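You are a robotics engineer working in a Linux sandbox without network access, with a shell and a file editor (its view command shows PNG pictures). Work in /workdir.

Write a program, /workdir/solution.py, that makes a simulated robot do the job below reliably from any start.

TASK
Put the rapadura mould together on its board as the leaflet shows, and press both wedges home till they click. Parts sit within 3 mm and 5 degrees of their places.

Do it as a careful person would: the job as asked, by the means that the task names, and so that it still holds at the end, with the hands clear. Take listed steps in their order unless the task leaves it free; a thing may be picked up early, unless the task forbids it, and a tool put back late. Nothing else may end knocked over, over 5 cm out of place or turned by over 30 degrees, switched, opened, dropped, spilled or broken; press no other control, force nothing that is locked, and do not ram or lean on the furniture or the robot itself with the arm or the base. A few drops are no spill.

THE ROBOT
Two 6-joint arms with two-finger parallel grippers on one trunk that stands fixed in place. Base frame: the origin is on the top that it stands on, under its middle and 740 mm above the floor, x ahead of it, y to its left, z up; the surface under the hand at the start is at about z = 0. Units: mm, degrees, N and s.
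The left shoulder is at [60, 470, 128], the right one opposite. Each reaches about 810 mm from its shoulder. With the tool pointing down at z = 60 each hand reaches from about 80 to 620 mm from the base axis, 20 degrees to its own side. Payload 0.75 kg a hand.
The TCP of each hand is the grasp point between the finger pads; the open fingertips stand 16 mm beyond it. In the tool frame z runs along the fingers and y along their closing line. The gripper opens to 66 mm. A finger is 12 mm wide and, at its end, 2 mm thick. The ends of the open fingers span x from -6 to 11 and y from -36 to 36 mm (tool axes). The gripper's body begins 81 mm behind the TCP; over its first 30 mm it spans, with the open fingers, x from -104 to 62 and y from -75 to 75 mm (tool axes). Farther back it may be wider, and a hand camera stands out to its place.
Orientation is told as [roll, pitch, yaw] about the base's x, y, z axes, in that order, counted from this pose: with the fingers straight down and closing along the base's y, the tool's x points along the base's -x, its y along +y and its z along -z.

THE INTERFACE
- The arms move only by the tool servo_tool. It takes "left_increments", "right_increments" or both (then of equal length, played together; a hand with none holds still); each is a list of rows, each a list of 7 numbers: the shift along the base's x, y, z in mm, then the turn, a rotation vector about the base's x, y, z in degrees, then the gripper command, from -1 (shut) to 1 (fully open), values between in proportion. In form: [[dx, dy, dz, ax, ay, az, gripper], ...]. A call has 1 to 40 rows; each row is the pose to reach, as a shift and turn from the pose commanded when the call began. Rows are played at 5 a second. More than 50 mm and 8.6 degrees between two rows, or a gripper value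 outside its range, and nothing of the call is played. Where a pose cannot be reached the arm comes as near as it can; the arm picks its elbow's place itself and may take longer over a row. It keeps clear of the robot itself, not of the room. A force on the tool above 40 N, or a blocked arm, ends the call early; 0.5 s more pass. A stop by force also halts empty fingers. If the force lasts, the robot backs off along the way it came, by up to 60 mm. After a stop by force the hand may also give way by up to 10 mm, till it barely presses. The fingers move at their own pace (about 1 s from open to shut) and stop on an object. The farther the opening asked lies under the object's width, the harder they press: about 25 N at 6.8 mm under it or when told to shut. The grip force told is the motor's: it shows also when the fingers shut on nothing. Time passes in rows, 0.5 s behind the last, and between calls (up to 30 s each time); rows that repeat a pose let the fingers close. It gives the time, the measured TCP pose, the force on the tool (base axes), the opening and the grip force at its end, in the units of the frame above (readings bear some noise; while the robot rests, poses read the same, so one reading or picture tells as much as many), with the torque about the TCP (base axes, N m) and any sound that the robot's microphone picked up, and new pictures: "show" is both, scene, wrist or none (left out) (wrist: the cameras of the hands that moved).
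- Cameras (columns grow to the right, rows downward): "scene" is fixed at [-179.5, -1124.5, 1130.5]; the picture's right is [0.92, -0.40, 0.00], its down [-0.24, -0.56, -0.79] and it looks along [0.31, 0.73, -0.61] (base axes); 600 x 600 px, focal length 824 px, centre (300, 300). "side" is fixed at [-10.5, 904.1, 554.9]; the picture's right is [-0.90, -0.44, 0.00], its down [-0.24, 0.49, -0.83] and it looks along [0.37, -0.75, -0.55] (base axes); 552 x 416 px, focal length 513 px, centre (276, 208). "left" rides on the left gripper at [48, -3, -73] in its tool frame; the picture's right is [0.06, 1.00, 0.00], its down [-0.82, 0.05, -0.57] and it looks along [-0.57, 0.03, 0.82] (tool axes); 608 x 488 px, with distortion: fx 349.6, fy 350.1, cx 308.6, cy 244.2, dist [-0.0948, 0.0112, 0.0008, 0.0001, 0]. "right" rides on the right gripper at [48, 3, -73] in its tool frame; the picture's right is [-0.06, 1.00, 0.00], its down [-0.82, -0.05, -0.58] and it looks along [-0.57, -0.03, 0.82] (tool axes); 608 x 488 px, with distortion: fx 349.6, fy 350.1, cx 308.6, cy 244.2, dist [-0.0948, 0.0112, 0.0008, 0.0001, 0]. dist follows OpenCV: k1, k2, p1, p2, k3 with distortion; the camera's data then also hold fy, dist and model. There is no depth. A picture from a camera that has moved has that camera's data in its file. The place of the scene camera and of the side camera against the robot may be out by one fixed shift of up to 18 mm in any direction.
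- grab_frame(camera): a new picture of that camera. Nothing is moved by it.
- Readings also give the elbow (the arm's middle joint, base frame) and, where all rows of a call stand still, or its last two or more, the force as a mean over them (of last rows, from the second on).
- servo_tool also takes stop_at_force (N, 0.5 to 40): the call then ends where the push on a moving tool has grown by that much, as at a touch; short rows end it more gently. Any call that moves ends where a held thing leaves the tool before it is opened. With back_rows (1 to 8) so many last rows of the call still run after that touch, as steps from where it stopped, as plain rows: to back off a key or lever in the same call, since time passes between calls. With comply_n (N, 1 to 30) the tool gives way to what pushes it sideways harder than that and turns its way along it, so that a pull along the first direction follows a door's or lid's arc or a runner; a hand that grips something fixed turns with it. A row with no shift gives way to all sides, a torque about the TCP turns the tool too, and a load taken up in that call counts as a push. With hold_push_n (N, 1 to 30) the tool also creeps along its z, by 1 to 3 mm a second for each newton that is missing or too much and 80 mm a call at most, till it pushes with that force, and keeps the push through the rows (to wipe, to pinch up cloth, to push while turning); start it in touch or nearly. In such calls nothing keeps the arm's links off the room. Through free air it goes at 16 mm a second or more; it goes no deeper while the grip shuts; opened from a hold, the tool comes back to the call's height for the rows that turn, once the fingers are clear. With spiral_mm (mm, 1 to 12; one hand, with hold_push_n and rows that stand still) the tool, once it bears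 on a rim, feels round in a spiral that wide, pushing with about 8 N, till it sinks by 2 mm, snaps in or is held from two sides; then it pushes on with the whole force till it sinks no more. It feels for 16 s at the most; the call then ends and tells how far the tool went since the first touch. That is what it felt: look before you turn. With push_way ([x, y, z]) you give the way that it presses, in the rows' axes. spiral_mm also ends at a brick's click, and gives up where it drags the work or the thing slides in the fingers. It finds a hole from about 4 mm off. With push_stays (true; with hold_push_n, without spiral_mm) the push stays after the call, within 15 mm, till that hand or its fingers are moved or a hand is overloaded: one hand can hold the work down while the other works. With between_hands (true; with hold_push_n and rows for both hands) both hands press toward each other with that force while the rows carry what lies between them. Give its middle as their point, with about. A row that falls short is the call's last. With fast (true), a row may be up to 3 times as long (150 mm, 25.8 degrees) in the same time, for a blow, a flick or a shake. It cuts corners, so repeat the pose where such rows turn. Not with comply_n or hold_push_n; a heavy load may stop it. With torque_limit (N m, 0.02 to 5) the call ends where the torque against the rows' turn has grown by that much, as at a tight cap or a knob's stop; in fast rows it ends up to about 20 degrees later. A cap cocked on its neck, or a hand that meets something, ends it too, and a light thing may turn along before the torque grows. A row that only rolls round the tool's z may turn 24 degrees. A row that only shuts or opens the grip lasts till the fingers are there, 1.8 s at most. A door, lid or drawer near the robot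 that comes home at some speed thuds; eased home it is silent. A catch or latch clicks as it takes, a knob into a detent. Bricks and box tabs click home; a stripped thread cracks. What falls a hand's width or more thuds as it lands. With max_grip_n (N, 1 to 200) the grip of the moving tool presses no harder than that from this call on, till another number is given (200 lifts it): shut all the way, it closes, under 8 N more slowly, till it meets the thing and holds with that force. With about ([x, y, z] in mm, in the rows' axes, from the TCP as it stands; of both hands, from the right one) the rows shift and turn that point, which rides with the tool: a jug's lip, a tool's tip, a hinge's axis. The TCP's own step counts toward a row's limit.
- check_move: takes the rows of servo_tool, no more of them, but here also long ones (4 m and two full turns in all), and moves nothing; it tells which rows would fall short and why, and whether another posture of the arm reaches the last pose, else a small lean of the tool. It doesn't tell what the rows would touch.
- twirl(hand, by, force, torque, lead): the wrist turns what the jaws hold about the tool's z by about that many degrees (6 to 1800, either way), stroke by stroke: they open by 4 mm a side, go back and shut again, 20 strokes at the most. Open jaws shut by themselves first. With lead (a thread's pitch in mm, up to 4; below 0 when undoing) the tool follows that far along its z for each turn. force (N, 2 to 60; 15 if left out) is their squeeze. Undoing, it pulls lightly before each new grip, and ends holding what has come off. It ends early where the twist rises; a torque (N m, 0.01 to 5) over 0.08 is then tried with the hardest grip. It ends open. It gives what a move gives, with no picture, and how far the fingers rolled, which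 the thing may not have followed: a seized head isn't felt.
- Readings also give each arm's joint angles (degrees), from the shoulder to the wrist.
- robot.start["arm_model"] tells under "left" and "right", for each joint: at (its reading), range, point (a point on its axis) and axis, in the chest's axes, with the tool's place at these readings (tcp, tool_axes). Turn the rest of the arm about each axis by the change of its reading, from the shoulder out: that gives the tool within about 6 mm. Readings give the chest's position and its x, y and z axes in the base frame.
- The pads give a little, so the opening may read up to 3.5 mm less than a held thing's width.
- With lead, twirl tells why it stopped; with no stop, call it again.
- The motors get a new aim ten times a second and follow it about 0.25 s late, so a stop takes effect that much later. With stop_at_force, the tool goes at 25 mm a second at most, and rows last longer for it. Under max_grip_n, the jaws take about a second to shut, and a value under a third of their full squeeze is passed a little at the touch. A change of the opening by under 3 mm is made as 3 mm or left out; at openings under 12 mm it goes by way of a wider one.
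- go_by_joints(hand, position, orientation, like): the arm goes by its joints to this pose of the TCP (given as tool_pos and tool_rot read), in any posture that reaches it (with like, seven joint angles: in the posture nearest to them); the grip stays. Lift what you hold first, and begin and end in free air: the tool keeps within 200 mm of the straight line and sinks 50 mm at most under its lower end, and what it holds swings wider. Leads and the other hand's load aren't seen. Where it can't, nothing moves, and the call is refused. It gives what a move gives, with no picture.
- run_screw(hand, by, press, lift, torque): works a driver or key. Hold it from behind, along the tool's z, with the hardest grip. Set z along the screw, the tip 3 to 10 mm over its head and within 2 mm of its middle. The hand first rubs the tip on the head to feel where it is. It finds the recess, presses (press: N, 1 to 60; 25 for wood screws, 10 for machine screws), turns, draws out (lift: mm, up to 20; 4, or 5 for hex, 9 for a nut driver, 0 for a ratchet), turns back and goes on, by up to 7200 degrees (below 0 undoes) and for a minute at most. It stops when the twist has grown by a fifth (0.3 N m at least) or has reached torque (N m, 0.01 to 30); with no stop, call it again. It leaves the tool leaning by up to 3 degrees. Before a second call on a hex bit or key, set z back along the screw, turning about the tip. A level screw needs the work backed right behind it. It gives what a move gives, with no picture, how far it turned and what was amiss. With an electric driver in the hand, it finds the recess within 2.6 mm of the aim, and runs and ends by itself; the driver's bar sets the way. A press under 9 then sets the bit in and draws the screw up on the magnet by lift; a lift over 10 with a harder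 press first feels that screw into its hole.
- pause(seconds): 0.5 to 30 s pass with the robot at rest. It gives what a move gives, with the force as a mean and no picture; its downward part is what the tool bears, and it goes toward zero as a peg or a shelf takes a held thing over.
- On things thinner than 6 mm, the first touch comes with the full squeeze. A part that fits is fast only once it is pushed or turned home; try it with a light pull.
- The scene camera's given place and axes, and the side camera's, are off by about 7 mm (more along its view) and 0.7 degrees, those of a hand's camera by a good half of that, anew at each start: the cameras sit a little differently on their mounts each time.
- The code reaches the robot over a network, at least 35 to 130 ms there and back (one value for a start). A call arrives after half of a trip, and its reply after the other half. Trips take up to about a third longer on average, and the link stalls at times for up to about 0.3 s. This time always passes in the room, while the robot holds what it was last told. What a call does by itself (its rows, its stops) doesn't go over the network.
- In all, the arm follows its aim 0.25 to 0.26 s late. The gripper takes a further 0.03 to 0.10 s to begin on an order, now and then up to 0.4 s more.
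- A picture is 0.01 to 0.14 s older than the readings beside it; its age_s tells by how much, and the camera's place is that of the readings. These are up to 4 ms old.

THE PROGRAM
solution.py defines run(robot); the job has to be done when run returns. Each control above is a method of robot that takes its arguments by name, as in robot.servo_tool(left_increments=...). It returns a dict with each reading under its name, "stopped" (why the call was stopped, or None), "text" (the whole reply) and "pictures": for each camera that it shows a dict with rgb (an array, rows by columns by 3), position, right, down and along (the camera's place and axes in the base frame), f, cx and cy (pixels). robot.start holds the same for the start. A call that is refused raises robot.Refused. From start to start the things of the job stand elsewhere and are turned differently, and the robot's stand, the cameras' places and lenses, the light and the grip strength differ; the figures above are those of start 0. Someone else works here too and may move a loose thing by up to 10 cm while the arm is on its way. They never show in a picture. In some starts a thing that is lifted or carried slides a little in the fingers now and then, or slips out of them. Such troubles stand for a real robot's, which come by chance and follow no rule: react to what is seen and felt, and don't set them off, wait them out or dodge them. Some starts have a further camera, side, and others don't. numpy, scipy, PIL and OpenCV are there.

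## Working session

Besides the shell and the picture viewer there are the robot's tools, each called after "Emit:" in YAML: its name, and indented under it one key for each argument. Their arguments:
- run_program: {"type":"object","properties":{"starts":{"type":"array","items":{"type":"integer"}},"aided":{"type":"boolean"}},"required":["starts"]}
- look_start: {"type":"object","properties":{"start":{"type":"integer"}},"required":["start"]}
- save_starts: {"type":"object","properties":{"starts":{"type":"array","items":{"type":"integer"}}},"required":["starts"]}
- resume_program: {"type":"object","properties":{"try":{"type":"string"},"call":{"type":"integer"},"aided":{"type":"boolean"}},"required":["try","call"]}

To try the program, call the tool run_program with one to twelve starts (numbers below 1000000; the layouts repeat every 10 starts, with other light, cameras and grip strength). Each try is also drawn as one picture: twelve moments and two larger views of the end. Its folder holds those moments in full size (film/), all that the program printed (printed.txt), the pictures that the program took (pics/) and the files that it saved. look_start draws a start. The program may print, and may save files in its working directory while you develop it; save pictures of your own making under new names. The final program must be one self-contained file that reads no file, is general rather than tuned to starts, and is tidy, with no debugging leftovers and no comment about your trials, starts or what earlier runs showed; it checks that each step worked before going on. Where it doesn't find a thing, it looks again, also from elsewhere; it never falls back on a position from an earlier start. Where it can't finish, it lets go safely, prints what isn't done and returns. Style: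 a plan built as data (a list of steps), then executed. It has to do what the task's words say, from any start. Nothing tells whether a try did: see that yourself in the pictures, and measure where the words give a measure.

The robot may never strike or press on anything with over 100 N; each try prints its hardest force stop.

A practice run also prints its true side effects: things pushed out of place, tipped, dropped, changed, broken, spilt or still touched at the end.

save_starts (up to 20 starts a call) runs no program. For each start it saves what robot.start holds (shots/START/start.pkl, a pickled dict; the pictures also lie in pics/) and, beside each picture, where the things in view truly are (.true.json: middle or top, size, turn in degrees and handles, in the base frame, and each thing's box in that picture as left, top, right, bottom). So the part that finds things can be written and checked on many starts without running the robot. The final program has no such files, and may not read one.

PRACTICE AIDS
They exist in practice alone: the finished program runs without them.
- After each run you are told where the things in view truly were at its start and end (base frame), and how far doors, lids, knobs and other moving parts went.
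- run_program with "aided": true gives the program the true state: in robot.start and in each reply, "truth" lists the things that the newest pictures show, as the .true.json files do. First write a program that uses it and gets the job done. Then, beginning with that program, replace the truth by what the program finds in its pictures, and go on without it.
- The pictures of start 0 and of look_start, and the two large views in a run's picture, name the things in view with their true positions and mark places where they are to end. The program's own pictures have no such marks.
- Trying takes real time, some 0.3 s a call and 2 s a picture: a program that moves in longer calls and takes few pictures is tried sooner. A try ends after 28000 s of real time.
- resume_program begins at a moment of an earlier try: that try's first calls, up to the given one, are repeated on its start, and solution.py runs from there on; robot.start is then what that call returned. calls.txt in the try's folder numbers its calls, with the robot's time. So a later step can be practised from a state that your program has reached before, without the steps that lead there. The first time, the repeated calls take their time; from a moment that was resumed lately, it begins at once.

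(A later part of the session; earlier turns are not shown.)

Emit:
run_program:
  starts: [38,64,63,65,30,43,66,67,68,69,70,71]
  aided: true

```text
start 38: the program ran to its end; ended at 542 s after 377 calls; force stops 0; side effects: none; picture: runs/019_start38/film.png
truly, at the start (base frame, mm): long slat middle [311.0, 364.0, 21.0], turned 6.0 degrees; long slat middle [341.0, 437.0, 21.0], turned 0.0 degrees; long slat middle [337.0, 478.0, 21.0], turned 3.0 degrees; cross slat middle [113.0, -137.0, 18.0], turned -103.0 degrees; cross slat middle [181.0, -157.0, 18.0], turned -100.0 degrees; cross slat middle [268.0, -139.0, 18.0], turned -70.0 degrees; cross slat middle [395.0, -161.0, 18.0], turned -60.0 degrees; wedge middle [524.0, -97.0, 37.0], turned -91.0 degrees; wedge middle [523.0, -151.0, 37.0], turned -91.0 degrees; wedge holder middle [523.0, -118.0, 11.0], turned -91.0 degrees; leaflet middle [622.0, 192.0, 133.0], turned -91.0 degrees
truly, at the end (base frame, mm): long slat middle [387.0, 151.0, 46.0], turned 90.0 degrees; long slat middle [321.0, 151.0, 46.0], turned -90.0 degrees; long slat middle [255.0, 151.0, 46.0], turned -90.0 degrees; cross slat middle [321.0, 256.0, 48.0], turned -180.0 degrees; cross slat middle [321.0, 185.0, 48.0], turned 180.0 degrees; cross slat middle [321.0, 115.0, 48.0], turned 0.0 degrees; cross slat middle [321.0, 45.0, 48.0], turned 0.0 degrees; wedge middle [353.0, 27.0, 61.0], turned -90.0 degrees; wedge middle [287.0, 27.0, 61.0], turned -90.0 degrees; rapadura block middle [658.0, -385.0, 51.0], turned -82.0 degrees; wedge holder middle [524.0, -117.0, 11.0], turned -91.0 degrees
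376 clear the hands
377 The mould is together, and both wedges have clicked.

start 64: the program ran to its end; ended at 670 s after 424 calls; force stops 0; side effects: none; picture: runs/019_start64/film.png
truly, at the start (base frame, mm): long slat middle [328.0, 357.0, 21.0], turned 5.0 degrees; long slat middle [376.0, 453.0, 21.0], turned 2.0 degrees; long slat middle [341.0, 543.0, 21.0], turned 11.0 degrees; cross slat middle [98.0, -71.0, 18.0], turned -92.0 degrees; cross slat middle [168.0, -96.0, 18.0], turned -71.0 degrees; cross slat middle [272.0, -154.0, 18.0], turned -85.0 degrees; cross slat middle [392.0, -194.0, 18.0], turned -72.0 degrees; wedge middle [471.0, -8.0, 37.0], turned -108.0 degrees; wedge middle [454.0, -59.0, 37.0], turned -108.0 degrees; wedge holder middle [465.0, -28.0, 11.0], turned -108.0 degrees; leaflet middle [638.0, 197.0, 133.0], turned -93.0 degrees
truly, at the end (base frame, mm): long slat middle [386.0, 151.0, 46.0], turned 90.0 degrees; long slat middle [320.0, 151.0, 46.0], turned -90.0 degrees; long slat middle [254.0, 151.0, 46.0], turned -90.0 degrees; cross slat middle [320.0, 255.0, 48.0], turned 0.0 degrees; cross slat middle [321.0, 47.0, 48.0], turned 0.0 degrees; cross slat middle [320.0, 185.0, 48.0], turned -180.0 degrees; cross slat middle [320.0, 115.0, 48.0], turned 0.0 degrees; wedge middle [353.0, 27.0, 61.0], turned -90.0 degrees; wedge middle [287.0, 27.0, 61.0], turned -90.0 degrees; rapadura block middle [658.0, -385.0, 51.0], turned -82.0 degrees
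423 clear the hands
424 The mould is together, and both wedges have clicked.

start 63: the program ran to its end; ended at 579 s after 388 calls; force stops 0; side effects: none; picture: runs/019_start63/film.png
truly, at the start (base frame, mm): long slat middle [328.0, 348.0, 21.0], turned -1.0 degrees; long slat middle [459.0, 423.0, 21.0], turned 8.0 degrees; long slat middle [437.0, 539.0, 21.0], turned 10.0 degrees; cross slat middle [211.0, -189.0, 18.0], turned -114.0 degrees; cross slat middle [337.0, -159.0, 18.0], turned -80.0 degrees; cross slat middle [409.0, -191.0, 18.0], turned -91.0 degrees; cross slat middle [461.0, -138.0, 18.0], turned -87.0 degrees; wedge middle [520.0, -37.0, 37.0], turned -99.0 degrees; wedge middle [512.0, -90.0, 37.0], turned -99.0 degrees; wedge holder middle [517.0, -58.0, 11.0], turned -99.0 degrees; leaflet middle [694.0, 76.0, 133.0], turned -95.0 degrees
truly, at the end (base frame, mm): long slat middle [304.0, 151.0, 46.0], turned 90.0 degrees; long slat middle [436.0, 151.0, 46.0], turned -90.0 degrees; long slat middle [370.0, 151.0, 46.0], turned -90.0 degrees; cross slat middle [370.0, 116.0, 48.0], turned -180.0 degrees; cross slat middle [370.0, 185.0, 48.0], turned 0.0 degrees; cross slat middle [370.0, 255.0, 48.0], turned 180.0 degrees; cross slat middle [369.0, 46.0, 48.0], turned 0.0 degrees; wedge middle [403.0, 27.0, 61.0], turned -90.0 degrees; wedge middle [337.0, 27.0, 61.0], turned -90.0 degrees
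387 clear the hands
388 The mould is together, and both wedges have clicked.

start 65: the program ran to its end; ended at 556 s after 367 calls; force stops 0; side effects: none; picture: runs/019_start65/film.png
truly, at the start (base frame, mm): long slat middle [322.0, 376.0, 21.0], turned -14.0 degrees; long slat middle [395.0, 465.0, 21.0], turned -1.0 degrees; long slat middle [393.0, 523.0, 21.0], turned -2.0 degrees; cross slat middle [113.0, -142.0, 18.0], turned -90.0 degrees; cross slat middle [191.0, -143.0, 18.0], turned -83.0 degrees; cross slat middle [242.0, -133.0, 18.0], turned -88.0 degrees; cross slat middle [294.0, -141.0, 18.0], turned -80.0 degrees; wedge middle [463.0, -91.0, 37.0], turned -92.0 degrees; wedge middle [461.0, -145.0, 37.0], turned -92.0 degrees; wedge holder middle [462.0, -113.0, 11.0], turned -92.0 degrees; leaflet middle [657.0, 151.0, 133.0], turned -92.0 degrees
truly, at the end (base frame, mm): long slat middle [386.0, 151.0, 46.0], turned -90.0 degrees; long slat middle [255.0, 150.0, 46.0], turned -90.0 degrees; long slat middle [320.0, 150.0, 46.0], turned -90.0 degrees; cross slat middle [320.0, 255.0, 48.0], turned 0.0 degrees; cross slat middle [321.0, 45.0, 48.0], turned 0.0 degrees; cross slat middle [321.0, 185.0, 48.0], turned -180.0 degrees; cross slat middle [321.0, 115.0, 48.0], turned -180.0 degrees; wedge middle [353.0, 27.0, 61.0], turned -90.0 degrees; wedge middle [287.0, 27.0, 61.0], turned -90.0 degrees; wedge holder middle [462.0, -112.0, 11.0], turned -92.0 degrees; rapadura block middle [658.0, -385.0, 51.0], turned -82.0 degrees
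366 clear the hands
367 The mould is together, and both wedges have clicked.

start 30: the program ran to its end; ended at 512 s after 345 calls; force stops 0; side effects: none; picture: runs/019_start30/film.png
truly, at the start (base frame, mm): long slat middle [391.0, 372.0, 21.0], turned -13.0 degrees; long slat middle [352.0, 455.0, 21.0], turned -6.0 degrees; long slat middle [444.0, 538.0, 21.0], turned 13.0 degrees; cross slat middle [191.0, -52.0, 18.0], turned -72.0 degrees; cross slat middle [281.0, -154.0, 18.0], turned -94.0 degrees; cross slat middle [357.0, -166.0, 18.0], turned -92.0 degrees; cross slat middle [409.0, -197.0, 18.0], turned -102.0 degrees; wedge middle [493.0, -91.0, 37.0], turned -86.0 degrees; wedge middle [497.0, -145.0, 37.0], turned -86.0 degrees; wedge holder middle [495.0, -112.0, 11.0], turned -86.0 degrees; leaflet middle [687.0, 148.0, 133.0], turned -86.0 degrees
truly, at the end (base frame, mm): long slat middle [436.0, 151.0, 46.0], turned -90.0 degrees; long slat middle [370.0, 151.0, 46.0], turned -90.0 degrees; long slat middle [304.0, 151.0, 46.0], turned -90.0 degrees; cross slat middle [371.0, 46.0, 48.0], turned 0.0 degrees; cross slat middle [369.0, 186.0, 48.0], turned -180.0 degrees; cross slat middle [370.0, 116.0, 48.0], turned 0.0 degrees; cross slat middle [370.0, 256.0, 48.0], turned 180.0 degrees; wedge middle [337.0, 27.0, 61.0], turned -90.0 degrees; wedge middle [403.0, 27.0, 61.0], turned -90.0 degrees; wedge holder middle [495.0, -111.0, 11.0], turned -86.0 degrees
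344 clear the hands
345 The mould is together, and both wedges have clicked.

start 43: the program ran to its end; ended at 704 s after 510 calls; force stops 0; side effects: none; picture: runs/019_start43/film.png
truly, at the start (base frame, mm): long slat middle [328.0, 348.0, 21.0], turned -1.0 degrees; long slat middle [459.0, 423.0, 21.0], turned 8.0 degrees; long slat middle [437.0, 539.0, 21.0], turned 10.0 degrees; cross slat middle [211.0, -189.0, 18.0], turned -114.0 degrees; cross slat middle [337.0, -159.0, 18.0], turned -80.0 degrees; cross slat middle [409.0, -191.0, 18.0], turned -91.0 degrees; cross slat middle [461.0, -138.0, 18.0], turned -87.0 degrees; wedge middle [520.0, -37.0, 37.0], turned -99.0 degrees; wedge middle [512.0, -90.0, 37.0], turned -99.0 degrees; wedge holder middle [517.0, -58.0, 11.0], turned -99.0 degrees; leaflet middle [694.0, 76.0, 133.0], turned -95.0 degrees
truly, at the end (base frame, mm): long slat middle [304.0, 151.0, 46.0], turned 90.0 degrees; long slat middle [436.0, 150.0, 46.0], turned -90.0 degrees; long slat middle [370.0, 150.0, 46.0], turned -90.0 degrees; cross slat middle [371.0, 115.0, 48.0], turned 180.0 degrees; cross slat middle [371.0, 185.0, 48.0], turned 0.0 degrees; cross slat middle [370.0, 255.0, 48.0], turned 180.0 degrees; cross slat middle [371.0, 46.0, 48.0], turned 0.0 degrees; wedge middle [403.0, 27.0, 61.0], turned -90.0 degrees; wedge middle [337.0, 27.0, 61.0], turned -91.0 degrees
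509 clear the hands
510 The mould is together, and both wedges have clicked.

start 66: the program ran to its end; ended at 620 s after 420 calls; force stops 0; side effects: none; picture: runs/019_start66/film.png
truly, at the start (base frame, mm): long slat middle [354.0, 375.0, 21.0], turned 3.0 degrees; long slat middle [374.0, 442.0, 21.0], turned -1.0 degrees; long slat middle [358.0, 521.0, 21.0], turned -13.0 degrees; cross slat middle [131.0, -106.0, 18.0], turned -128.0 degrees; cross slat middle [225.0, -160.0, 18.0], turned -95.0 degrees; cross slat middle [440.0, -170.0, 18.0], turned -85.0 degrees; cross slat middle [281.0, -155.0, 18.0], turned -87.0 degrees; wedge middle [555.0, -104.0, 37.0], turned -126.0 degrees; wedge middle [524.0, -148.0, 37.0], turned -126.0 degrees; wedge holder middle [543.0, -122.0, 11.0], turned -126.0 degrees; leaflet middle [637.0, 172.0, 133.0], turned -94.0 degrees
truly, at the end (base frame, mm): long slat middle [320.0, 151.0, 46.0], turned 90.0 degrees; long slat middle [254.0, 151.0, 46.0], turned -90.0 degrees; long slat middle [386.0, 151.0, 46.0], turned -90.0 degrees; cross slat middle [321.0, 46.0, 48.0], turned 0.0 degrees; cross slat middle [320.0, 185.0, 48.0], turned -180.0 degrees; cross slat middle [320.0, 256.0, 48.0], turned 0.0 degrees; cross slat middle [320.0, 115.0, 48.0], turned -180.0 degrees; wedge middle [353.0, 27.0, 61.0], turned -90.0 degrees; wedge middle [287.0, 27.0, 61.0], turned -90.0 degrees; rapadura block middle [658.0, -385.0, 51.0], turned -82.0 degrees
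419 clear the hands
420 The mould is together, and both wedges have clicked.

start 67: the program ran to its end; ended at 568 s after 378 calls; force stops 0; side effects: none; picture: runs/019_start67/film.png
truly, at the start (base frame, mm): long slat middle [331.0, 375.0, 21.0], turned 0.0 degrees; long slat middle [310.0, 434.0, 21.0], turned -3.0 degrees; long slat middle [357.0, 512.0, 21.0], turned 11.0 degrees; cross slat middle [170.0, -33.0, 18.0], turned -81.0 degrees; cross slat middle [258.0, -138.0, 18.0], turned -81.0 degrees; cross slat middle [333.0, -135.0, 18.0], turned -91.0 degrees; cross slat middle [400.0, -141.0, 18.0], turned -78.0 degrees; wedge middle [488.0, -53.0, 37.0], turned -109.0 degrees; wedge middle [471.0, -104.0, 37.0], turned -109.0 degrees; rapadura block middle [658.0, -385.0, 51.0], turned -82.0 degrees; rapadura block middle [655.0, -420.0, 17.0], turned -93.0 degrees; rapadura block middle [660.0, -350.0, 17.0], turned -86.0 degrees; leaflet middle [618.0, 242.0, 133.0], turned -94.0 degrees; wedge holder middle [481.0, -73.0, 11.0], turned -109.0 degrees
truly, at the end (base frame, mm): long slat middle [320.0, 151.0, 46.0], turned -90.0 degrees; long slat middle [386.0, 151.0, 46.0], turned -90.0 degrees; long slat middle [254.0, 151.0, 46.0], turned -90.0 degrees; cross slat middle [320.0, 255.0, 48.0], turned 0.0 degrees; cross slat middle [320.0, 185.0, 48.0], turned -180.0 degrees; cross slat middle [320.0, 115.0, 48.0], turned -180.0 degrees; cross slat middle [321.0, 46.0, 48.0], turned 0.0 degrees; wedge middle [353.0, 27.0, 61.0], turned -90.0 degrees; wedge middle [287.0, 27.0, 61.0], turned -90.0 degrees; leaflet middle [618.0, 242.0, 133.0], turned -94.0 degrees; rapadura block middle [658.0, -385.0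, 51.0], turned -82.0 degrees
377 clear the hands
378 The mould is together, and both wedges have clicked.

start 68: the program ran to its end; ended at 550 s after 401 calls; force stops 0; side effects: none; picture: runs/019_start68/film.png
truly, at the start (base frame, mm): long slat middle [311.0, 364.0, 21.0], turned 6.0 degrees; long slat middle [341.0, 437.0, 21.0], turned 0.0 degrees; long slat middle [337.0, 478.0, 21.0], turned 3.0 degrees; cross slat middle [113.0, -137.0, 18.0], turned -103.0 degrees; cross slat middle [181.0, -157.0, 18.0], turned -100.0 degrees; cross slat middle [268.0, -139.0, 18.0], turned -70.0 degrees; cross slat middle [395.0, -161.0, 18.0], turned -60.0 degrees; wedge middle [524.0, -97.0, 37.0], turned -91.0 degrees; wedge middle [523.0, -151.0, 37.0], turned -91.0 degrees; leaflet middle [622.0, 192.0, 133.0], turned -91.0 degrees; wedge holder middle [523.0, -118.0, 11.0], turned -91.0 degrees
truly, at the end (base frame, mm): long slat middle [386.0, 151.0, 46.0], turned 90.0 degrees; long slat middle [320.0, 151.0, 46.0], turned -90.0 degrees; long slat middle [254.0, 151.0, 46.0], turned -90.0 degrees; cross slat middle [319.0, 255.0, 48.0], turned -180.0 degrees; cross slat middle [320.0, 115.0, 48.0], turned -180.0 degrees; cross slat middle [319.0, 185.0, 48.0], turned 0.0 degrees; cross slat middle [321.0, 47.0, 48.0], turned 0.0 degrees; wedge middle [353.0, 27.0, 61.0], turned -90.0 degrees; wedge middle [287.0, 27.0, 61.0], turned -90.0 degrees; rapadura block middle [658.0, -385.0, 51.0], turned -82.0 degrees; wedge holder middle [523.0, -118.0, 11.0], turned -91.0 degrees
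400 clear the hands
401 The mould is together, and both wedges have clicked.

start 69: the program ran to its end; ended at 1042 s after 640 calls; force stops 0; side effects: none; picture: runs/019_start69/film.png
truly, at the start (base frame, mm): long slat middle [345.0, 361.0, 21.0], turned -4.0 degrees; long slat middle [309.0, 433.0, 21.0], turned -11.0 degrees; long slat middle [400.0, 531.0, 21.0], turned -3.0 degrees; cross slat middle [127.0, -67.0, 18.0], turned -72.0 degrees; cross slat middle [253.0, -155.0, 18.0], turned -88.0 degrees; cross slat middle [212.0, -152.0, 18.0], turned -88.0 degrees; cross slat middle [468.0, -107.0, 18.0], turned -110.0 degrees; wedge middle [550.0, -64.0, 37.0], turned -83.0 degrees; wedge middle [557.0, -117.0, 37.0], turned -83.0 degrees; leaflet middle [626.0, 218.0, 133.0], turned -85.0 degrees; rapadura block middle [658.0, -385.0, 51.0], turned -82.0 degrees; rapadura block middle [655.0, -420.0, 17.0], turned -93.0 degrees; rapadura block middle [660.0, -350.0, 17.0], turned -86.0 degrees
truly, at the end (base frame, mm): long slat middle [321.0, 151.0, 46.0], turned -90.0 degrees; long slat middle [387.0, 151.0, 46.0], turned -90.0 degrees; long slat middle [255.0, 151.0, 46.0], turned -90.0 degrees; cross slat middle [320.0, 255.0, 48.0], turned 0.0 degrees; cross slat middle [320.0, 185.0, 48.0], turned 180.0 degrees; cross slat middle [320.0, 46.0, 48.0], turned 0.0 degrees; cross slat middle [321.0, 115.0, 48.0], turned -180.0 degrees; wedge middle [550.0, -63.0, 37.0], turned -83.0 degrees; wedge middle [287.0, 27.0, 61.0], turned -90.0 degrees; rapadura block middle [658.0, -385.0, 51.0], turned -82.0 degrees; leaflet middle [626.0, 218.0, 133.0], turned -85.0 degrees; rapadura block middle [655.0, -420.0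, 17.0], turned -93.0 degrees
622 press wedge 2 home: TROUBLE the right arm cannot reach [553. -68. 108.]
640 Not done: press wedge 2 home; clear the hands

start 70: the program ran to its end; ended at 752 s after 464 calls; force stops 0; side effects: none; picture: runs/019_start70/film.png
truly, at the start (base frame, mm): long slat middle [391.0, 372.0, 21.0], turned -13.0 degrees; long slat middle [352.0, 455.0, 21.0], turned -6.0 degrees; long slat middle [444.0, 538.0, 21.0], turned 13.0 degrees; cross slat middle [191.0, -52.0, 18.0], turned -72.0 degrees; cross slat middle [281.0, -154.0, 18.0], turned -94.0 degrees; cross slat middle [357.0, -166.0, 18.0], turned -92.0 degrees; cross slat middle [409.0, -197.0, 18.0], turned -102.0 degrees; wedge middle [493.0, -91.0, 37.0], turned -86.0 degrees; wedge middle [497.0, -145.0, 37.0], turned -86.0 degrees; wedge holder middle [495.0, -112.0, 11.0], turned -86.0 degrees; leaflet middle [687.0, 148.0, 133.0], turned -86.0 degrees
truly, at the end (base frame, mm): long slat middle [436.0, 151.0, 46.0], turned -90.0 degrees; long slat middle [370.0, 151.0, 46.0], turned -90.0 degrees; long slat middle [304.0, 151.0, 46.0], turned -90.0 degrees; cross slat middle [369.0, 255.0, 48.0], turned 0.0 degrees; cross slat middle [370.0, 185.0, 48.0], turned -180.0 degrees; cross slat middle [370.0, 115.0, 48.0], turned 0.0 degrees; cross slat middle [371.0, 46.0, 48.0], turned -180.0 degrees; wedge middle [337.0, 27.0, 61.0], turned -90.0 degrees; wedge middle [403.0, 27.0, 61.0], turned -90.0 degrees; wedge holder middle [495.0, -112.0, 11.0], turned -85.0 degrees
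463 clear the hands
464 The mould is together, and both wedges have clicked.

start 71: the program ran to its end; ended at 519 s after 355 calls; force stops 0; side effects: none; picture: runs/019_start71/film.png
truly, at the start (base frame, mm): long slat middle [348.0, 397.0, 21.0], turned 1.0 degrees; long slat middle [351.0, 469.0, 21.0], turned 1.0 degrees; long slat middle [453.0, 532.0, 21.0], turned -6.0 degrees; cross slat middle [172.0, -160.0, 18.0], turned -122.0 degrees; cross slat middle [311.0, -138.0, 18.0], turned -108.0 degrees; cross slat middle [403.0, -197.0, 18.0], turned -91.0 degrees; cross slat middle [434.0, -160.0, 18.0], turned -90.0 degrees; wedge middle [502.0, -146.0, 37.0], turned -61.0 degrees; wedge middle [528.0, -194.0, 37.0], turned -61.0 degrees; wedge holder middle [512.0, -165.0, 11.0], turned -61.0 degrees; leaflet middle [665.0, 135.0, 133.0], turned -87.0 degrees
truly, at the end (base frame, mm): long slat middle [371.0, 150.0, 46.0], turned 90.0 degrees; long slat middle [305.0, 150.0, 46.0], turned -90.0 degrees; long slat middle [437.0, 150.0, 46.0], turned -90.0 degrees; cross slat middle [371.0, 185.0, 48.0], turned -180.0 degrees; cross slat middle [370.0, 115.0, 48.0], turned -180.0 degrees; cross slat middle [371.0, 45.0, 48.0], turned 0.0 degrees; cross slat middle [370.0, 255.0, 48.0], turned 0.0 degrees; wedge middle [403.0, 27.0, 61.0], turned -90.0 degrees; wedge middle [337.0, 27.0, 61.0], turned -90.0 degrees; wedge holder middle [512.0, -165.0, 11.0], turned -61.0 degrees
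354 clear the hands
355 The mould is together, and both wedges have clicked.
```

```bash
cd /workdir; for d in runs/019_*; do echo == $d; grep -E "TROUBLE|relay|fallen\?|slide|left the tool" $d/out.txt | cut -c1-170; done; echo; grep -n "" runs/019_start69/out.txt | sed -n '/press wedge 1/,$p' | cut -c1-170 | head -90
```

```text
== runs/019_start30
== runs/019_start38
149 lay cross slat 2 into its notches: TROUBLE the left arm cannot reach [ 268. -138.   72.]
== runs/019_start43
114 stand long slat 2 in its groove: TROUBLE the long slat does not go into its seat
== runs/019_start63
== runs/019_start64
389 press wedge 2 home: TROUBLE the wedge is not home in its seat
== runs/019_start65
== runs/019_start66
 57 stand long slat 1 in its groove: TROUBLE the long slat is not home in its seat
385 press wedge 2 home: TROUBLE the wedge is not home in its seat
== runs/019_start67
344 press wedge 2 home: TROUBLE the wedge is not home in its seat
== runs/019_start68
== runs/019_start69
372 press wedge 1 home: TROUBLE the right arm cannot reach [ 560. -119.  102.]
406 press wedge 1 home: TROUBLE the right arm cannot reach [552. -65.  94.]
433   relay right [ 557.  -117.6   37. ] [([3.0, 0.0, 60.0], [0.6, 0.0, -0.8]), ([19.0, 0.0, 10.0], [-1.0, 0.0, 0.1]), ([3.0, 0.0, 57.0], [0.0, 0.0, -1.0])]
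440 press wedge 1 home: TROUBLE the right arm cannot reach [ 556. -116.  101.]
497   relay right [550.5 -65.4  37.2] [([-2.0, 0.0, 57.0], [0.6, 0.0, -0.8]), ([19.0, 0.0, 10.0], [-1.0, 0.0, 0.1]), ([11.0, 0.0, 56.0], [-0.3, 0.0, -1.0])]
503 press wedge 2 home: TROUBLE the right arm cannot reach [554. -78. 109.]
526 press wedge 2 home: TROUBLE the right arm cannot reach [552. -68. 105.]
544   relay right [551.7 -65.   37.7] [([-2.0, 0.0, 57.0], [0.6, 0.0, -0.8]), ([19.0, 0.0, 10.0], [-1.0, 0.0, 0.1]), ([11.0, 0.0, 56.0], [-0.3, 0.0, -1.0])]
549 press wedge 2 home: TROUBLE the right arm cannot reach [555. -77. 109.]
574 press wedge 2 home: TROUBLE the right arm cannot reach [552. -65.  96.]
592   relay right [552.  -65.   38.2] [([-2.0, 0.0, 57.0], [0.6, 0.0, -0.8]), ([19.0, 0.0, 10.0], [-1.0, 0.0, 0.1]), ([11.0, 0.0, 56.0], [-0.3, 0.0, -1.0])]
599 press wedge 2 home: TROUBLE the right arm cannot reach [554. -76. 113.]
622 press wedge 2 home: TROUBLE the right arm cannot reach [553. -68. 108.]
== runs/019_start70
322 press wedge 2 home: TROUBLE the wedge is not home in its seat
376 press wedge 2 home: TROUBLE the wedge is not home in its seat
432 press wedge 2 home: TROUBLE the wedge is not home in its seat
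== runs/019_start71

124:365 press wedge 1 home
125:365   chose [ 561.1 -116.6   37. ] [12.5  0.  54.9  0.  25.   0. ] 6.2
126:372    take 45 [  -5.5    3.8   -0.1    1.7    1.2 -178.9]
127:372 press wedge 1 home: TROUBLE the right arm cannot reach [ 560. -119.  102.]
128:372 recover
129:383      in seat 0.93 163 [-0.2 -0.3  0.2 -0.6 -0.1 -0. ]
130:385      in seat 0.94 167 [ 0.6 -0.2  0.2 -0.4 -0.3  0.1]
131:387      in seat 0.92 164 [ 0.1 -0.5  0.7 -0.6 -0.   0.1]
132:389      in seat 0.95 144 [-0.2  0.3  0.1 -0.4 -0.2  0.1]
133:392      in seat 0.47 62 [-0.4 -0.7  8.6  1.2 -5.1 -0.2]
134:394      in seat 0.44 58 [-0.4  0.3  9.3  0.8 -4.  -0. ]
135:396      in seat 0.43 71 [-0.3 -0.1  8.8  0.8  4.7 -0. ]
136:399      in seat 0.38 50 [-0.3 -0.4  2.2  1.2 -6.8  0.1]
137:399 press wedge 1 home
138:399   chose [551.9 -63.1  37. ] [14.1  0.  53.   0.  40.   0. ] 15.8
139:406    take 45 [  -5.1    7.3    4.4    0.6    2.8 -178.9]
140:406 press wedge 1 home: TROUBLE the right arm cannot reach [552. -65.  94.]
141:406 recover
142:417      in seat 0.93 161 [-0.2 -0.2  0.4 -0.6 -0.1 -0. ]
143:419      in seat 0.94 171 [ 0.5 -0.2  0.4 -0.6 -0.5  0.3]
144:421      in seat 0.93 163 [ 0.1 -0.5  0.4 -0.5 -0.   0.1]
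145:423      in seat 0.96 143 [-0.2  0.3 -0.2 -0.3 -0.1 -0. ]
146:426      in seat 0.43 76 [ 0.9  0.6 18.3 -2.   0.1  0.1]
147:428      in seat 0.44 60 [-0.2  0.2  8.8  0.5 -4.2 -0. ]
148:430      in seat 0.49 73 [-1.1 -0.3 34.3 -0.3 -3.  -0.1]
149:433      in seat 0.43 49 [-0.3 -0.2  1.6  1.1 -7.2  0.1]
150:433 press wedge 1 home
151:433   relay right [ 557.  -117.6   37. ] [([3.0, 0.0, 60.0], [0.6, 0.0, -0.8]), ([19.0, 0.0, 10.0], [-1.0, 0.0, 0.1]), ([3.0, 0.0, 57.0], [0.0, 0.0, -1.0])]
152:440    take 45 [  -4.5   17.5    4.4    1.3    3.3 -179.8]
153:440 press wedge 1 home: TROUBLE the right arm cannot reach [ 556. -116.  101.]
154:440 recover
155:451      in seat 0.93 160 [-0.2 -0.2  0.1 -0.6 -0.1 -0. ]
156:453      in seat 0.94 172 [ 0.5 -0.2  0.4 -0.5 -0.4  0.2]
157:455      in seat 0.93 163 [ 0.  -0.5  0.4 -0.6 -0.1  0.1]
158:457      in seat 0.95 142 [-0.2  0.3 -0.1 -0.3 -0.1 -0. ]
159:460      in seat 0.41 73 [-0.6 -0.8 14.5  2.4 -2.2 -0.2]
160:462      in seat 0.44 58 [-0.1  0.1  8.6  0.2 -4.2 -0. ]
161:464      in seat 0.41 70 [-1.6  0.2 20.5  0.3 -0.2 -0. ]
162:467      in seat 0.36 50 [-0.1 -0.3  2.3  1.2 -6.6  0. ]
163:467 press wedge 1 home
164:467   chose [ 556.7 -118.8   37.2] [  7.1  -0.   57.4  39.   -0.  175.7] 4.6
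165:472    take 45 [-2.1  3.8  4.8  0.2  0.3  0.2]
166:475    take 32 [-0.5  0.1 -0.1  0.1  0.3 -0.1]
167:481    gripped 28.8 [ 0.3 -1.3 -0.9]
168:490    line up 0.25 [ 2.4 -0.3 41.8  0.1 -0.   0.2]
169:492    push 8 [ 0.6  2.3  0.6  1.1 -0.2 -0.2] [ 0.4  0.1 13.5]
170:493    !! None snap 28.8 [287.1  32.5  87.2]
171:493    push 12 [ 0.4  2.8 -0.5  1.4 -0.2 -0.2] [-0.9 -1.9 18.1]
172:497 press wedge 2 home
173:497   relay right [550.5 -65.4  37.2] [([-2.0, 0.0, 57.0], [0.6, 0.0, -0.8]), ([19.0, 0.0, 10.0], [-1.0, 0.0, 0.1]), ([11.0, 0.0, 56.0], [-0.3, 0.0, -1.0])]
174:503    take 45 [ -4.2  27.4  -2.5  -0.7  -3.9 179.6]
175:503 press wedge 2 home: TROUBLE the right arm cannot reach [554. -78. 109.]
176:503 recover
177:514      in seat 0.38 75 [ 0.4  0.2 19.  -1.2  0.9  0.1]
178:516      in seat 0.41 73 [-0.5  0.6 17.4 -2.   0.7  0.2]
179:518      in seat 0.39 72 [-0.7 -0.1 26.8  1.6  0.9  0. ]
180:521      in seat 0.46 52 [-0.7  0.1  7.7  0.1 -7.8  0. ]
181:521 press wedge 2 home
182:521   chose [551.3 -64.4  37.5] [14.1  0.  53.   0.  40.   0. ] 13.2
183:526    take 45 [ -1.1   6.4  -1.   -0.6  -4.1 179.5]
184:526 press wedge 2 home: TROUBLE the right arm cannot reach [552. -68. 105.]
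185:526 recover
186:537      in seat 0.38 76 [ 0.4  0.5 18.6 -1.4  0.7  0.2]
187:539      in seat 0.44 73 [-0.2  0.6 17.8 -1.9  0.5  0.2]
188:541      in seat 0.36 72 [-0.4 -0.1 27.6  2.   0.8 -0. ]
189:544      in seat 0.49 51 [-1.   0.   6.7  0.6 -7.5  0.1]
190:544 press wedge 2 home
191:544   relay right [551.7 -65.   37.7] [([-2.0, 0.0, 57.0], [0.6, 0.0, -0.8]), ([19.0, 0.0, 10.0], [-1.0, 0.0, 0.1]), ([11.0, 0.0, 56.0], [-0.3, 0.0, -1.0])]
192:549    take 45 [ -4.7  25.3  -0.9  -0.4  -4.6 179.4]
193:549 press wedge 2 home: TROUBLE the right arm cannot reach [555. -77. 109.]
194:549 recover
195:560      in seat 0.4 77 [ 2.3  0.1 22.5  0.2  1.5  0. ]
196:562      in seat 0.42 73 [-0.   0.5 18.2 -2.   0.2  0.2]
197:564      in seat 0.36 69 [-2.4 -0.1 20.5  0.8  0.6  0.1]
198:567      in seat 0.47 52 [-1.1  0.2  5.5  0.4 -7.3  0. ]
199:567 press wedge 2 home
200:567   chose [551.6 -65.   37.9] [14.1  0.  53.   0.  40.   0. ] 12.8
201:574    take 45 [  -1.9    8.2   -0.    -0.4    4.5 -179.7]
202:574 press wedge 2 home: TROUBLE the right arm cannot reach [552. -65.  96.]
203:574 recover
204:585      in seat 0.4 76 [ 0.4  0.5 18.9 -1.4  0.3  0.2]
205:587      in seat 0.43 73 [-0.3  0.5 17.5 -2.3  0.5  0.2]
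206:589      in seat 0.38 72 [-0.6 -0.1 27.1  1.3  1.   0.1]
207:592      in seat 0.48 51 [-0.8  0.2  6.5  0.3 -7.6  0. ]
208:592 press wedge 2 home
209:592   relay right [552.  -65.   38.2] [([-2.0, 0.0, 57.0], [0.6, 0.0, -0.8]), ([19.0, 0.0, 10.0], [-1.0, 0.0, 0.1]), ([11.0, 0.0, 56.0], [-0.3, 0.0, -1.0])]
210:599    take 45 [ -3.9  24.5  -5.2  -0.3  -4.4 179.3]
211:599 press wedge 2 home: TROUBLE the right arm cannot reach [554. -76. 113.]
212:599 recover
213:610      in seat 0.4 76 [ 0.4  0.4 18.9 -1.1  0.6  0.1]
```

```bash
cd /workdir; for k in 64 66 67 70; do echo == $k; sed -n '/press wedge 1/,$p' runs/019_start$k/out.txt | cut -c1-150 | head -60; done
```

```text
== 64
304 press wedge 1 home
304   chose [456.  -61.1  37. ] [  5.4   0.   57.5  23.5  -0.  178.5] 1.8
308    take 45 [-1.1  0.3  0.5  1.  -0.4 -0.4]
314    gripped 28.7 [ 0.4  0.2 -0.6]
318       still 0.4 slid 0.69 [ 2.1 -0.2 -2.5 -0.2 -1.3 -0. ]
323       still 0.52 slid 0.75 [-3.4 -0.1 -4.5 -0.1  3.  -0. ]
323    line up 3.07 [-0.5  0.2 36.3 -0.2  2.9  0. ]
326    line up 0.77 [ 2.6 -0.9 42.4 -0.2 -0.1  0. ]
328    push 8 [ 0.1  2.   0.3  0.8 -0.2 -0. ] [ 2.2  2.4 15.1]
329    push 12 [-0.2  2.1  0.1  1.6 -0.4 -0.2] [ 0.7  3.1 17.2]
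330    push 16 [-0.4  2.2 -0.1  1.9 -0.7 -0.1] [-0.5 -2.  16.7]
331    !! None snap 28.7 [287.7  35.1  94.7]
331    push 20 [-0.5  2.6 -0.7  2.1 -0.7 -0.4] [ -5.9 -10.2  14.3]
335 press wedge 2 home
335   chose [472.   -9.9  37. ] [11.2  0.  55.9  0.  15.   0. ] 3.5
341    take 45 [ 0.5  3.2 -1.4 -0.4  0.  -1. ]
343    take 32 [-0.1  0.6 -0.6 -0.2 -0.3  0.1]
349    gripped 28.7 [-0.3 -1.6  0.1]
353       still 0.74 slid 0.8 [-0.1  0.1 -0.3  0.1  0.6 -0. ]
358    line up 0.69 [ 1.9  0.1 44.9 -0.  -0.1  0.3]
360    push 8 [ 2.2  1.2  0.3  0.7 -0.4  0.2] [ 2.8  0.1 14. ]
361    push 12 [ 2.6  1.2 -0.8  0.7 -0.5  0.1] [ 0.8 -1.6 17.2]
362    push 16 [ 2.5  1.1 -0.9  1.1 -0.8 -0. ] [-2.6 -6.8 15. ]
363    push 20 [ 2.6  1.3 -1.   1.4 -0.9 -0.1] [-0.6 -5.2 20. ]
364    push 24 [ 2.8  1.4 -1.2  1.7 -1.   0.1] [ -5.3 -11.4  19.8]
365    push 28 [ 3.   2.1 -1.6  1.9 -1.1  0.1] [ -4.5 -11.7  22.2]
371      in seat 0.69 57 [ 0.6  0.8  1.4 -2.2  3.   0.2]
378    push 8 [-0.8  1.3 -1.  -0.3 -0.2  0. ] [ 5.  -9.6  7.1]
379    push 12 [-0.7  1.5 -1.1 -0.8 -0.3  0. ] [ 0.8 -4.3 19.7]
380    push 16 [-0.7  1.5 -1.1 -1.2 -0.4 -0.1] [-3.2  0.5 20.8]
381    push 20 [-0.8  1.6 -1.2 -1.7 -0.8 -0. ] [ 2.2 -4.1 25.4]
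382    push 24 [-0.7  1.6 -1.2 -1.9 -0.9 -0.2] [-1.1 -1.3 29.2]
383    push 28 [-0.7  1.7 -1.2 -2.4 -1.2 -0. ] [-0.8 -1.9 32.3]
384    push 32 [-0.8  1.8 -0.9 -2.8 -1.4 -0.2] [-1.  -3.3 36. ]
385    push 36 [-0.8  1.9 -0.8 -3.3 -1.6 -0.1] [-0.8 -4.1 38.7]
389      in seat 0.64 56 [ 0.6  0.9  1.2 -2.2 -0.5  0.3]
389 press wedge 2 home: TROUBLE the wedge is not home in its seat
389 recover
397 press wedge 2 home
397   chose [356.2  25.7  62.3] [  5.4   0.   57.5  23.5  -0.  178.5] 2.7
404      confirm 0.85 61 [-1.6  3.1 -0.8  2.1  0.7 -0. ]
404    take 45 [ 0.7  1.3  2.3  0.8 -2.1 -0.1]
407    gripped 28.7 [ 0.  -0.   0.6]
411       still 0.72 slid 0.77 [ 0.9 -0.   0.1 -0.  -0.8  0. ]
416    line up 1.13 [ 2.2 -1.3 38.2 -0.3  0.6  0.2]
418    push 8 [ 0.4  1.1  0.5  0.6 -0.1 -0.1] [ 1.6 -0.2 14.7]
419    !! None snap 28.7 [354.   33.6  87.1]
419    push 12 [-0.3  0.7 -0.5  1.2 -0.3 -0.1] [ 0.6  1.1 17.9]
423 clear the hands
424 The mould is together, and both wedges have clicked.
== 66
312 press wedge 1 home
312   chose [ 524.  -143.7   37. ] [  5.4   0.   57.5  23.5  -0.  178.5] 1.9
316    take 45 [-1.9 -0.4  1.4  1.1 -0.8 -0.4]
320    gripped 28.8 [ 0.1  0.7 -0.5]
328       still 0.72 slid 0.8 [-0.5 -0.   0.6 -0.1  0.7 -0. ]
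328    line up 0.6 [ 2.   0.3 43.7 -0.1  0.8 -0.1]
330    push 8 [ 0.5  1.7  0.7  0.3 -0.2 -0.1] [ 1.1  0.3 15.4]
331    !! None snap 28.8 [284.4  37.4  87.2]
331    push 12 [ 0.5  1.7 -0.3  0.6 -0.3 -0.2] [-0.4 -2.3 18.5]
335 press wedge 2 home
335   chose [554.3 -98.9  37. ] [11.2  0.  55.9  0.  15.   0. ] 3.8
339    take 45 [-1.8 -0.8  0.3 -0.3 -0.1 -0.2]
345    gripped 28.9 [-1.3 -0.9  1.3]
354    line up 0.46 [ 2.2 -0.4 41.7 -0.1 -0.2 -0. ]
356    push 8 [ 1.6 -1.   0.5  0.3 -0.1  0. ] [ 1.8 -0.4 16.7]
357    push 12 [ 2.  -1.   0.4  0.5 -0.3 -0. ] [-0.3 -5.2 17.7]
358    push 16 [ 2.7 -0.5 -0.4  1.1 -0.7 -0.3] [ 0.6 -5.1 20.2]
359    push 20 [ 2.7 -0.1 -1.6  1.5 -0.8 -0.1] [-1.1 -5.  18. ]
360    push 24 [ 2.9  0.1 -2.1  1.8 -0.9 -0.2] [-2.  -7.2 21.1]
361    push 28 [ 3.   0.3 -2.5  1.9 -1.  -0.1] [ -4.5 -10.7  21.9]
367      in seat 0.74 55 [ 0.7  1.1  0.6 -1.7  2.6  0.3]
374    push 8 [ 0.6  0.5 -0.6 -0.5 -0.1 -0.2] [ 2.8 -7.5 11.4]
375    push 12 [ 0.7  0.3 -0.7 -1.1 -0.6 -0. ] [ 2.3 -5.2 20.4]
376    push 16 [ 0.7  0.4 -0.8 -1.4 -0.8 -0.1] [-3.4  1.5 18.6]
377    push 20 [ 0.7  0.4 -0.7 -1.8 -1.  -0.2] [-2.5  1.8 21.7]
378    push 24 [ 0.7  0.5 -0.8 -2.3 -1.3 -0.3] [-1.8 -1.  23.8]
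379    push 28 [ 0.7  0.6 -0.9 -2.7 -1.5 -0.2] [-1.7 -0.2 27.4]
380    push 32 [ 0.9  0.5 -0.9 -3.1 -1.8 -0.3] [-0.1 -2.8 31.6]
381    push 36 [ 1.   0.5 -0.8 -3.4 -2.  -0.3] [-2.3 -2.5 33.2]
385      in seat 0.7 55 [ 0.8  1.   0.9 -2.2  2.4  0.3]
385 press wedge 2 home: TROUBLE the wedge is not home in its seat
385 recover
393 press wedge 2 home
393   chose [352.4  28.4  61.4] [  5.4   0.   57.5  23.5  -0.  178.5] 3.8
398      confirm 0.92 59 [-1.5  3.5 -0.6  2.2  0.8 -0.2]
398    take 45 [ 0.   0.5  0.4  0.6 -2.1 -0.7]
404    gripped 28.8 [ 0.8 -0.1  2. ]
412    line up 0.71 [ 1.9  0.4 43.5  0.1  0.1 -0.1]
414    push 8 [ 0.6  1.2  0.4  0.4 -0.1  0.2] [ 1.5  0.1 16.6]
415    !! None snap 28.8 [351.   36.8  85.2]
415    push 12 [ 0.6  0.3 -0.3  0.5 -0.2  0.2] [-3.8 -5.5 14.2]
419 clear the hands
420 The mould is together, and both wedges have clicked.
== 67
264 press wedge 1 home
264   chose [468.7 -97.6  37. ] [  5.4   0.   57.5  23.5  -0.  178.5] 1.8
268    take 45 [-1.9  1.9  0.1  1.  -0.9  0.4]
271    take 32 [-0.2 -0.1  0.8  0.4 -0.4  0.5]
275    gripped 28.9 [-0.6  0.1 -0.2]
279       still 0.8 slid 0.85 [ 1.2 -0.1  0.2 -0.2 -0.8  0. ]
284    line up 1.98 [ 0.7  0.7 43.7  0.   0.8 -0.4]
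287    line up 0.29 [ 2.8  0.  43.2 -0.3 -0.1  0. ]
289    push 8 [ 0.5  1.1  0.5  0.7 -0.1  0.1] [ 1.1  1.7 15.6]
290    push 12 [ 0.4  1.7  0.   1.  -0.5 -0.4] [ 0.7 -0.7 15.7]
291    push 16 [ 0.5  2.  -0.1  1.2 -0.4 -0.1] [-3.1 -6.5 15.4]
292    !! None snap 28.9 [282.5  40.2  86.7]
292    push 20 [ 0.3  1.7 -0.8  1.5 -0.5 -0.1] [-3.1 -7.  19.8]
296 press wedge 2 home
296   chose [483.9 -45.7  37. ] [  7.1  -0.   57.4  39.   -0.  175.7] 6.8
300    take 45 [ 0.9  0.9  1.5 -0.6  0.  -0.9]
303    gripped 28.9 [-0.2 -0.5  0.7]
312    line up 0.87 [ 3.   0.8 43.5  0.1 -0.  -0.1]
314    push 8 [ 1.7 -0.   1.   0.5  0.1 -0.1] [ 2.3 -2.3 13. ]
315    push 12 [ 2.7  0.3  0.9  0.8 -0.1 -0.1] [-1.5 -7.  16.9]
316    push 16 [ 3.6  0.7 -0.2  1.1 -0.5 -0.2] [-2.3 -7.6 12.9]
317    push 20 [ 3.6  1.  -0.3  1.4 -0.7 -0.1] [ -3.7 -10.8  16.5]
318    push 24 [ 3.9  1.5 -1.1  1.7 -0.8 -0. ] [ -3.7 -11.1  22.2]
319    push 28 [ 4.1  2.  -1.8  1.9 -0.9 -0.2] [ -4.3 -12.9  22.8]
325      in seat 0.71 57 [ 0.8  1.1  0.5 -2.2  2.2  0.3]
333    push 8 [-0.7  1.6 -0.2 -0.8 -0.1 -0. ] [ 4.9 -8.   5.9]
334    push 12 [-0.6  1.5 -0.4 -1.3 -0.4  0.1] [-0.3 -0.5 14.8]
335    push 16 [-0.6  2.1 -0.5 -1.6 -0.7  0.1] [ 0.4 -1.8 18. ]
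336    push 20 [-0.6  2.1 -0.5 -2.2 -1.   0.1] [-3.5  3.  17.7]
337    push 24 [-0.5  2.8 -0.8 -2.5 -1.3  0.2] [-5.1  5.  18.1]
338    push 28 [-0.4  3.  -0.9 -2.7 -1.5  0.1] [-7.4  6.9 20.1]
339    push 32 [-0.3  2.7 -0.8 -3.2 -1.6  0.1] [-5.8  5.6 26.6]
340    push 36 [-0.3  2.8 -1.  -3.6 -1.8  0. ] [-6.3  6.2 27.8]
344      in seat 0.68 55 [ 0.9  1.2  0.6 -2.2 -0.3  0.3]
344 press wedge 2 home: TROUBLE the wedge is not home in its seat
344 recover
352 press wedge 2 home
352   chose [350.9  31.4  61.7] [  5.4   0.   57.5  23.5  -0.  178.5] 3.4
359      confirm 0.87 58 [-1.3  2.8 -0.4  2.   0.5 -0.2]
359    take 45 [ 1.   1.1 -0.4  0.5 -2.  -0.2]
363    gripped 28.9 [0.1 0.4 0.1]
370       still 0.76 slid 0.84 [-0.3  0.2 -0.7  0.1  0.7  0. ]
370    line up 1.06 [ 1.5 -0.3 41.8 -0.1  0.9  0.1]
372    push 8 [ 0.4  1.1  0.8  0.6 -0.1  0. ] [ 1.1  1.5 16.3]
373    !! None snap 28.9 [348.5  39.6  87.8]
373    push 12 [-0.   0.6 -0.3  0.9 -0.2 -0. ] [ -6.7 -11.9   9.4]
377 clear the hands
378 The mould is together, and both wedges have clicked.
== 70
249 press wedge 1 home
249   chose [492.6 -92.8  37. ] [  5.4   0.   57.5  23.5  -0.  178.5] 1.7
256    take 45 [ 0.   2.  -2.3  1.3  0.1  1.2]
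259    gripped 29.0 [-0.1 -0.7 -0.7]
267    line up 1.54 [ 3.9 -0.6 43.1  0.  -0.2 -0.1]
271    line up 0.88 [ 3.  -0.9 42.3 -0.1 -0.1  0. ]
273    push 8 [ 0.3  2.1  0.2  0.6 -0.2 -0.1] [ 1.6  0.9 15.8]
274    !! None snap 29.0 [336.9  36.1  87.4]
274    push 12 [ 0.3  2.2 -0.7  0.9 -0.3 -0.2] [-0.2  0.4 18.9]
278 press wedge 2 home
278   chose [ 496.1 -146.4   37. ] [11.2  0.  55.9  0.  15.   0. ] 3.4
282    take 45 [-0.2  1.9 -1.8 -0.9 -0.1  0.4]
285    gripped 29.0 [0.1 0.2 0.1]
289       still 0.67 slid 0.81 [ 1.2 -0.3 -1.7 -0.2 -0.1  0.1]
291    line up 0.86 [ 3.3 -0.2 42.9 -0.2 -0.1  0. ]
293    push 8 [ 0.9  0.2 -0.4  0.8 -0.6 -0.1] [ -6.5 -10.3   7.6]
294    push 12 [ 1.2  0.2 -0.7  1.1 -0.7 -0.1] [ -6.1 -11.4   8.6]
295    push 16 [ 1.5  0.4 -0.9  1.2 -0.8 -0.3] [-0.9 -4.  15.3]
296    push 20 [ 1.9  0.7 -1.2  1.6 -1.  -0.2] [ -8.6 -14.9  13.4]
297    push 24 [ 2.2  0.9 -2.4  1.8 -1.  -0.2] [ 0.  -3.7 20.7]
298    push 28 [ 2.5  1.4 -3.1  2.1 -1.1 -0.1] [ -6.7 -12.9  18.5]
304      in seat 0.81 53 [ 0.1  1.3  0.4 -0.7  3.6  0.1]
311    push 8 [ 0.8 -0.7  1.6 -0.9 -0.5 -0. ] [ 2.1 -4.3 15.8]
312    push 12 [ 1.1 -1.2  1.5 -1.2 -0.9  0. ] [ 2.  -3.  19.1]
313    push 16 [ 1.5 -1.5  1.5 -1.6 -1.4 -0.1] [ 0.3 -2.8 16.4]
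314    push 20 [ 1.9 -1.9  1.4 -2.2 -1.6 -0.1] [ 1.7 -4.3 20.9]
315    push 24 [ 2.  -2.4  1.5 -2.5 -1.9 -0.2] [-0.4 -2.3 21.9]
316    push 28 [ 2.2 -2.6  1.5 -3.  -2.2 -0.1] [ 0.6 -5.7 27.2]
317    push 32 [ 2.3 -2.7  1.5 -3.4 -2.5 -0.5] [-2.9  1.  25.7]
318    push 36 [ 2.4 -2.8  1.4 -3.8 -2.8 -0.3] [ 0.9 -6.6 31.6]
322      in seat 0.75 53 [-0.   1.   0.5 -1.4  4.   0.1]
322 press wedge 2 home: TROUBLE the wedge is not home in its seat
322 recover
330 press wedge 2 home
330   chose [404.1  24.9  60.6] [11.2  0.  55.9  0.  15.   0. ] 6.4
334      confirm 0.92 53 [-0.7  2.3 -0.1  1.4  1.2 -0.1]
334    take 45 [ 0.1 -0.6  0.4  0.8 -1.5 -0.3]
339    gripped 29.0 [-0.1 -0.   1. ]
346    line up 0.39 [ 2.2 -0.3 43.3 -0.1 -0.1 -0.1]
348    push 8 [ 1.6 -0.4 -0.3  0.6 -0.3  0. ] [ 1.9  0.6 13.7]
349    push 12 [ 1.6 -0.4 -0.5  0.9 -0.5 -0.1] [-3.7 -8.1 12.8]
350    push 16 [ 1.7 -0.3 -0.7  1.2 -0.7 -0.3] [ 0.1 -3.3 18.3]
351    push 20 [ 1.7 -0.3 -0.7  1.4 -0.8 -0.2] [-4.1 -7.6 16.5]
352    push 24 [ 1.7  0.6 -1.8  1.8 -1.  -0.1] [-2.7 -6.9 19.1]
353    push 28 [ 1.7  1.3 -2.9  1.8 -1.2 -0.3] [-3.6 -7.  20.2]
359      in seat 0.75 53 [ 0.4  1.3  0.2 -1.2  3.   0.2]
365    push 8 [-0.  -1.1  1.3 -0.7 -0.6 -0.2] [ 3.9 -6.3  9.7]
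366    push 12 [ 0.4 -1.6  1.2 -1.4 -1.1 -0.3] [ 1.7 -5.6 17.3]
367    push 16 [ 0.8 -1.9  1.  -1.7 -1.3 -0.4] [-0.9 -3.2 17.4]
368    push 20 [ 1.2 -2.3  1.  -2.1 -1.6 -0.2] [ 2.9 -5.9 20.2]
369    push 24 [ 1.2 -2.4  1.1 -2.5 -1.9 -0.2] [ 1.2 -4.7 22.4]
370    push 28 [ 1.5 -2.5  1.  -3.1 -2.1 -0.4] [ 3.1 -6.3 24.5]
371    push 32 [ 1.5 -2.5  1.  -3.4 -2.5 -0.4] [-2.1 -0.9 24.9]
372    push 36 [ 2.1 -3.   1.1 -3.8 -2.8 -0.4] [ 1.  -6.7 30.5]
376      in seat 0.72 56 [ 0.6  0.8  0.7 -2.1  3.1  0.2]
376 press wedge 2 home: TROUBLE the wedge is not home in its seat
376 recover
384 press wedge 2 home
384   chose [404.7  25.1  61.1] [11.2  0.  55.9  0.  15.   0. ] 6.3
389      confirm 0.89 54 [-0.5  2.7 -1.1  2.1  0.9 -0.3]
```

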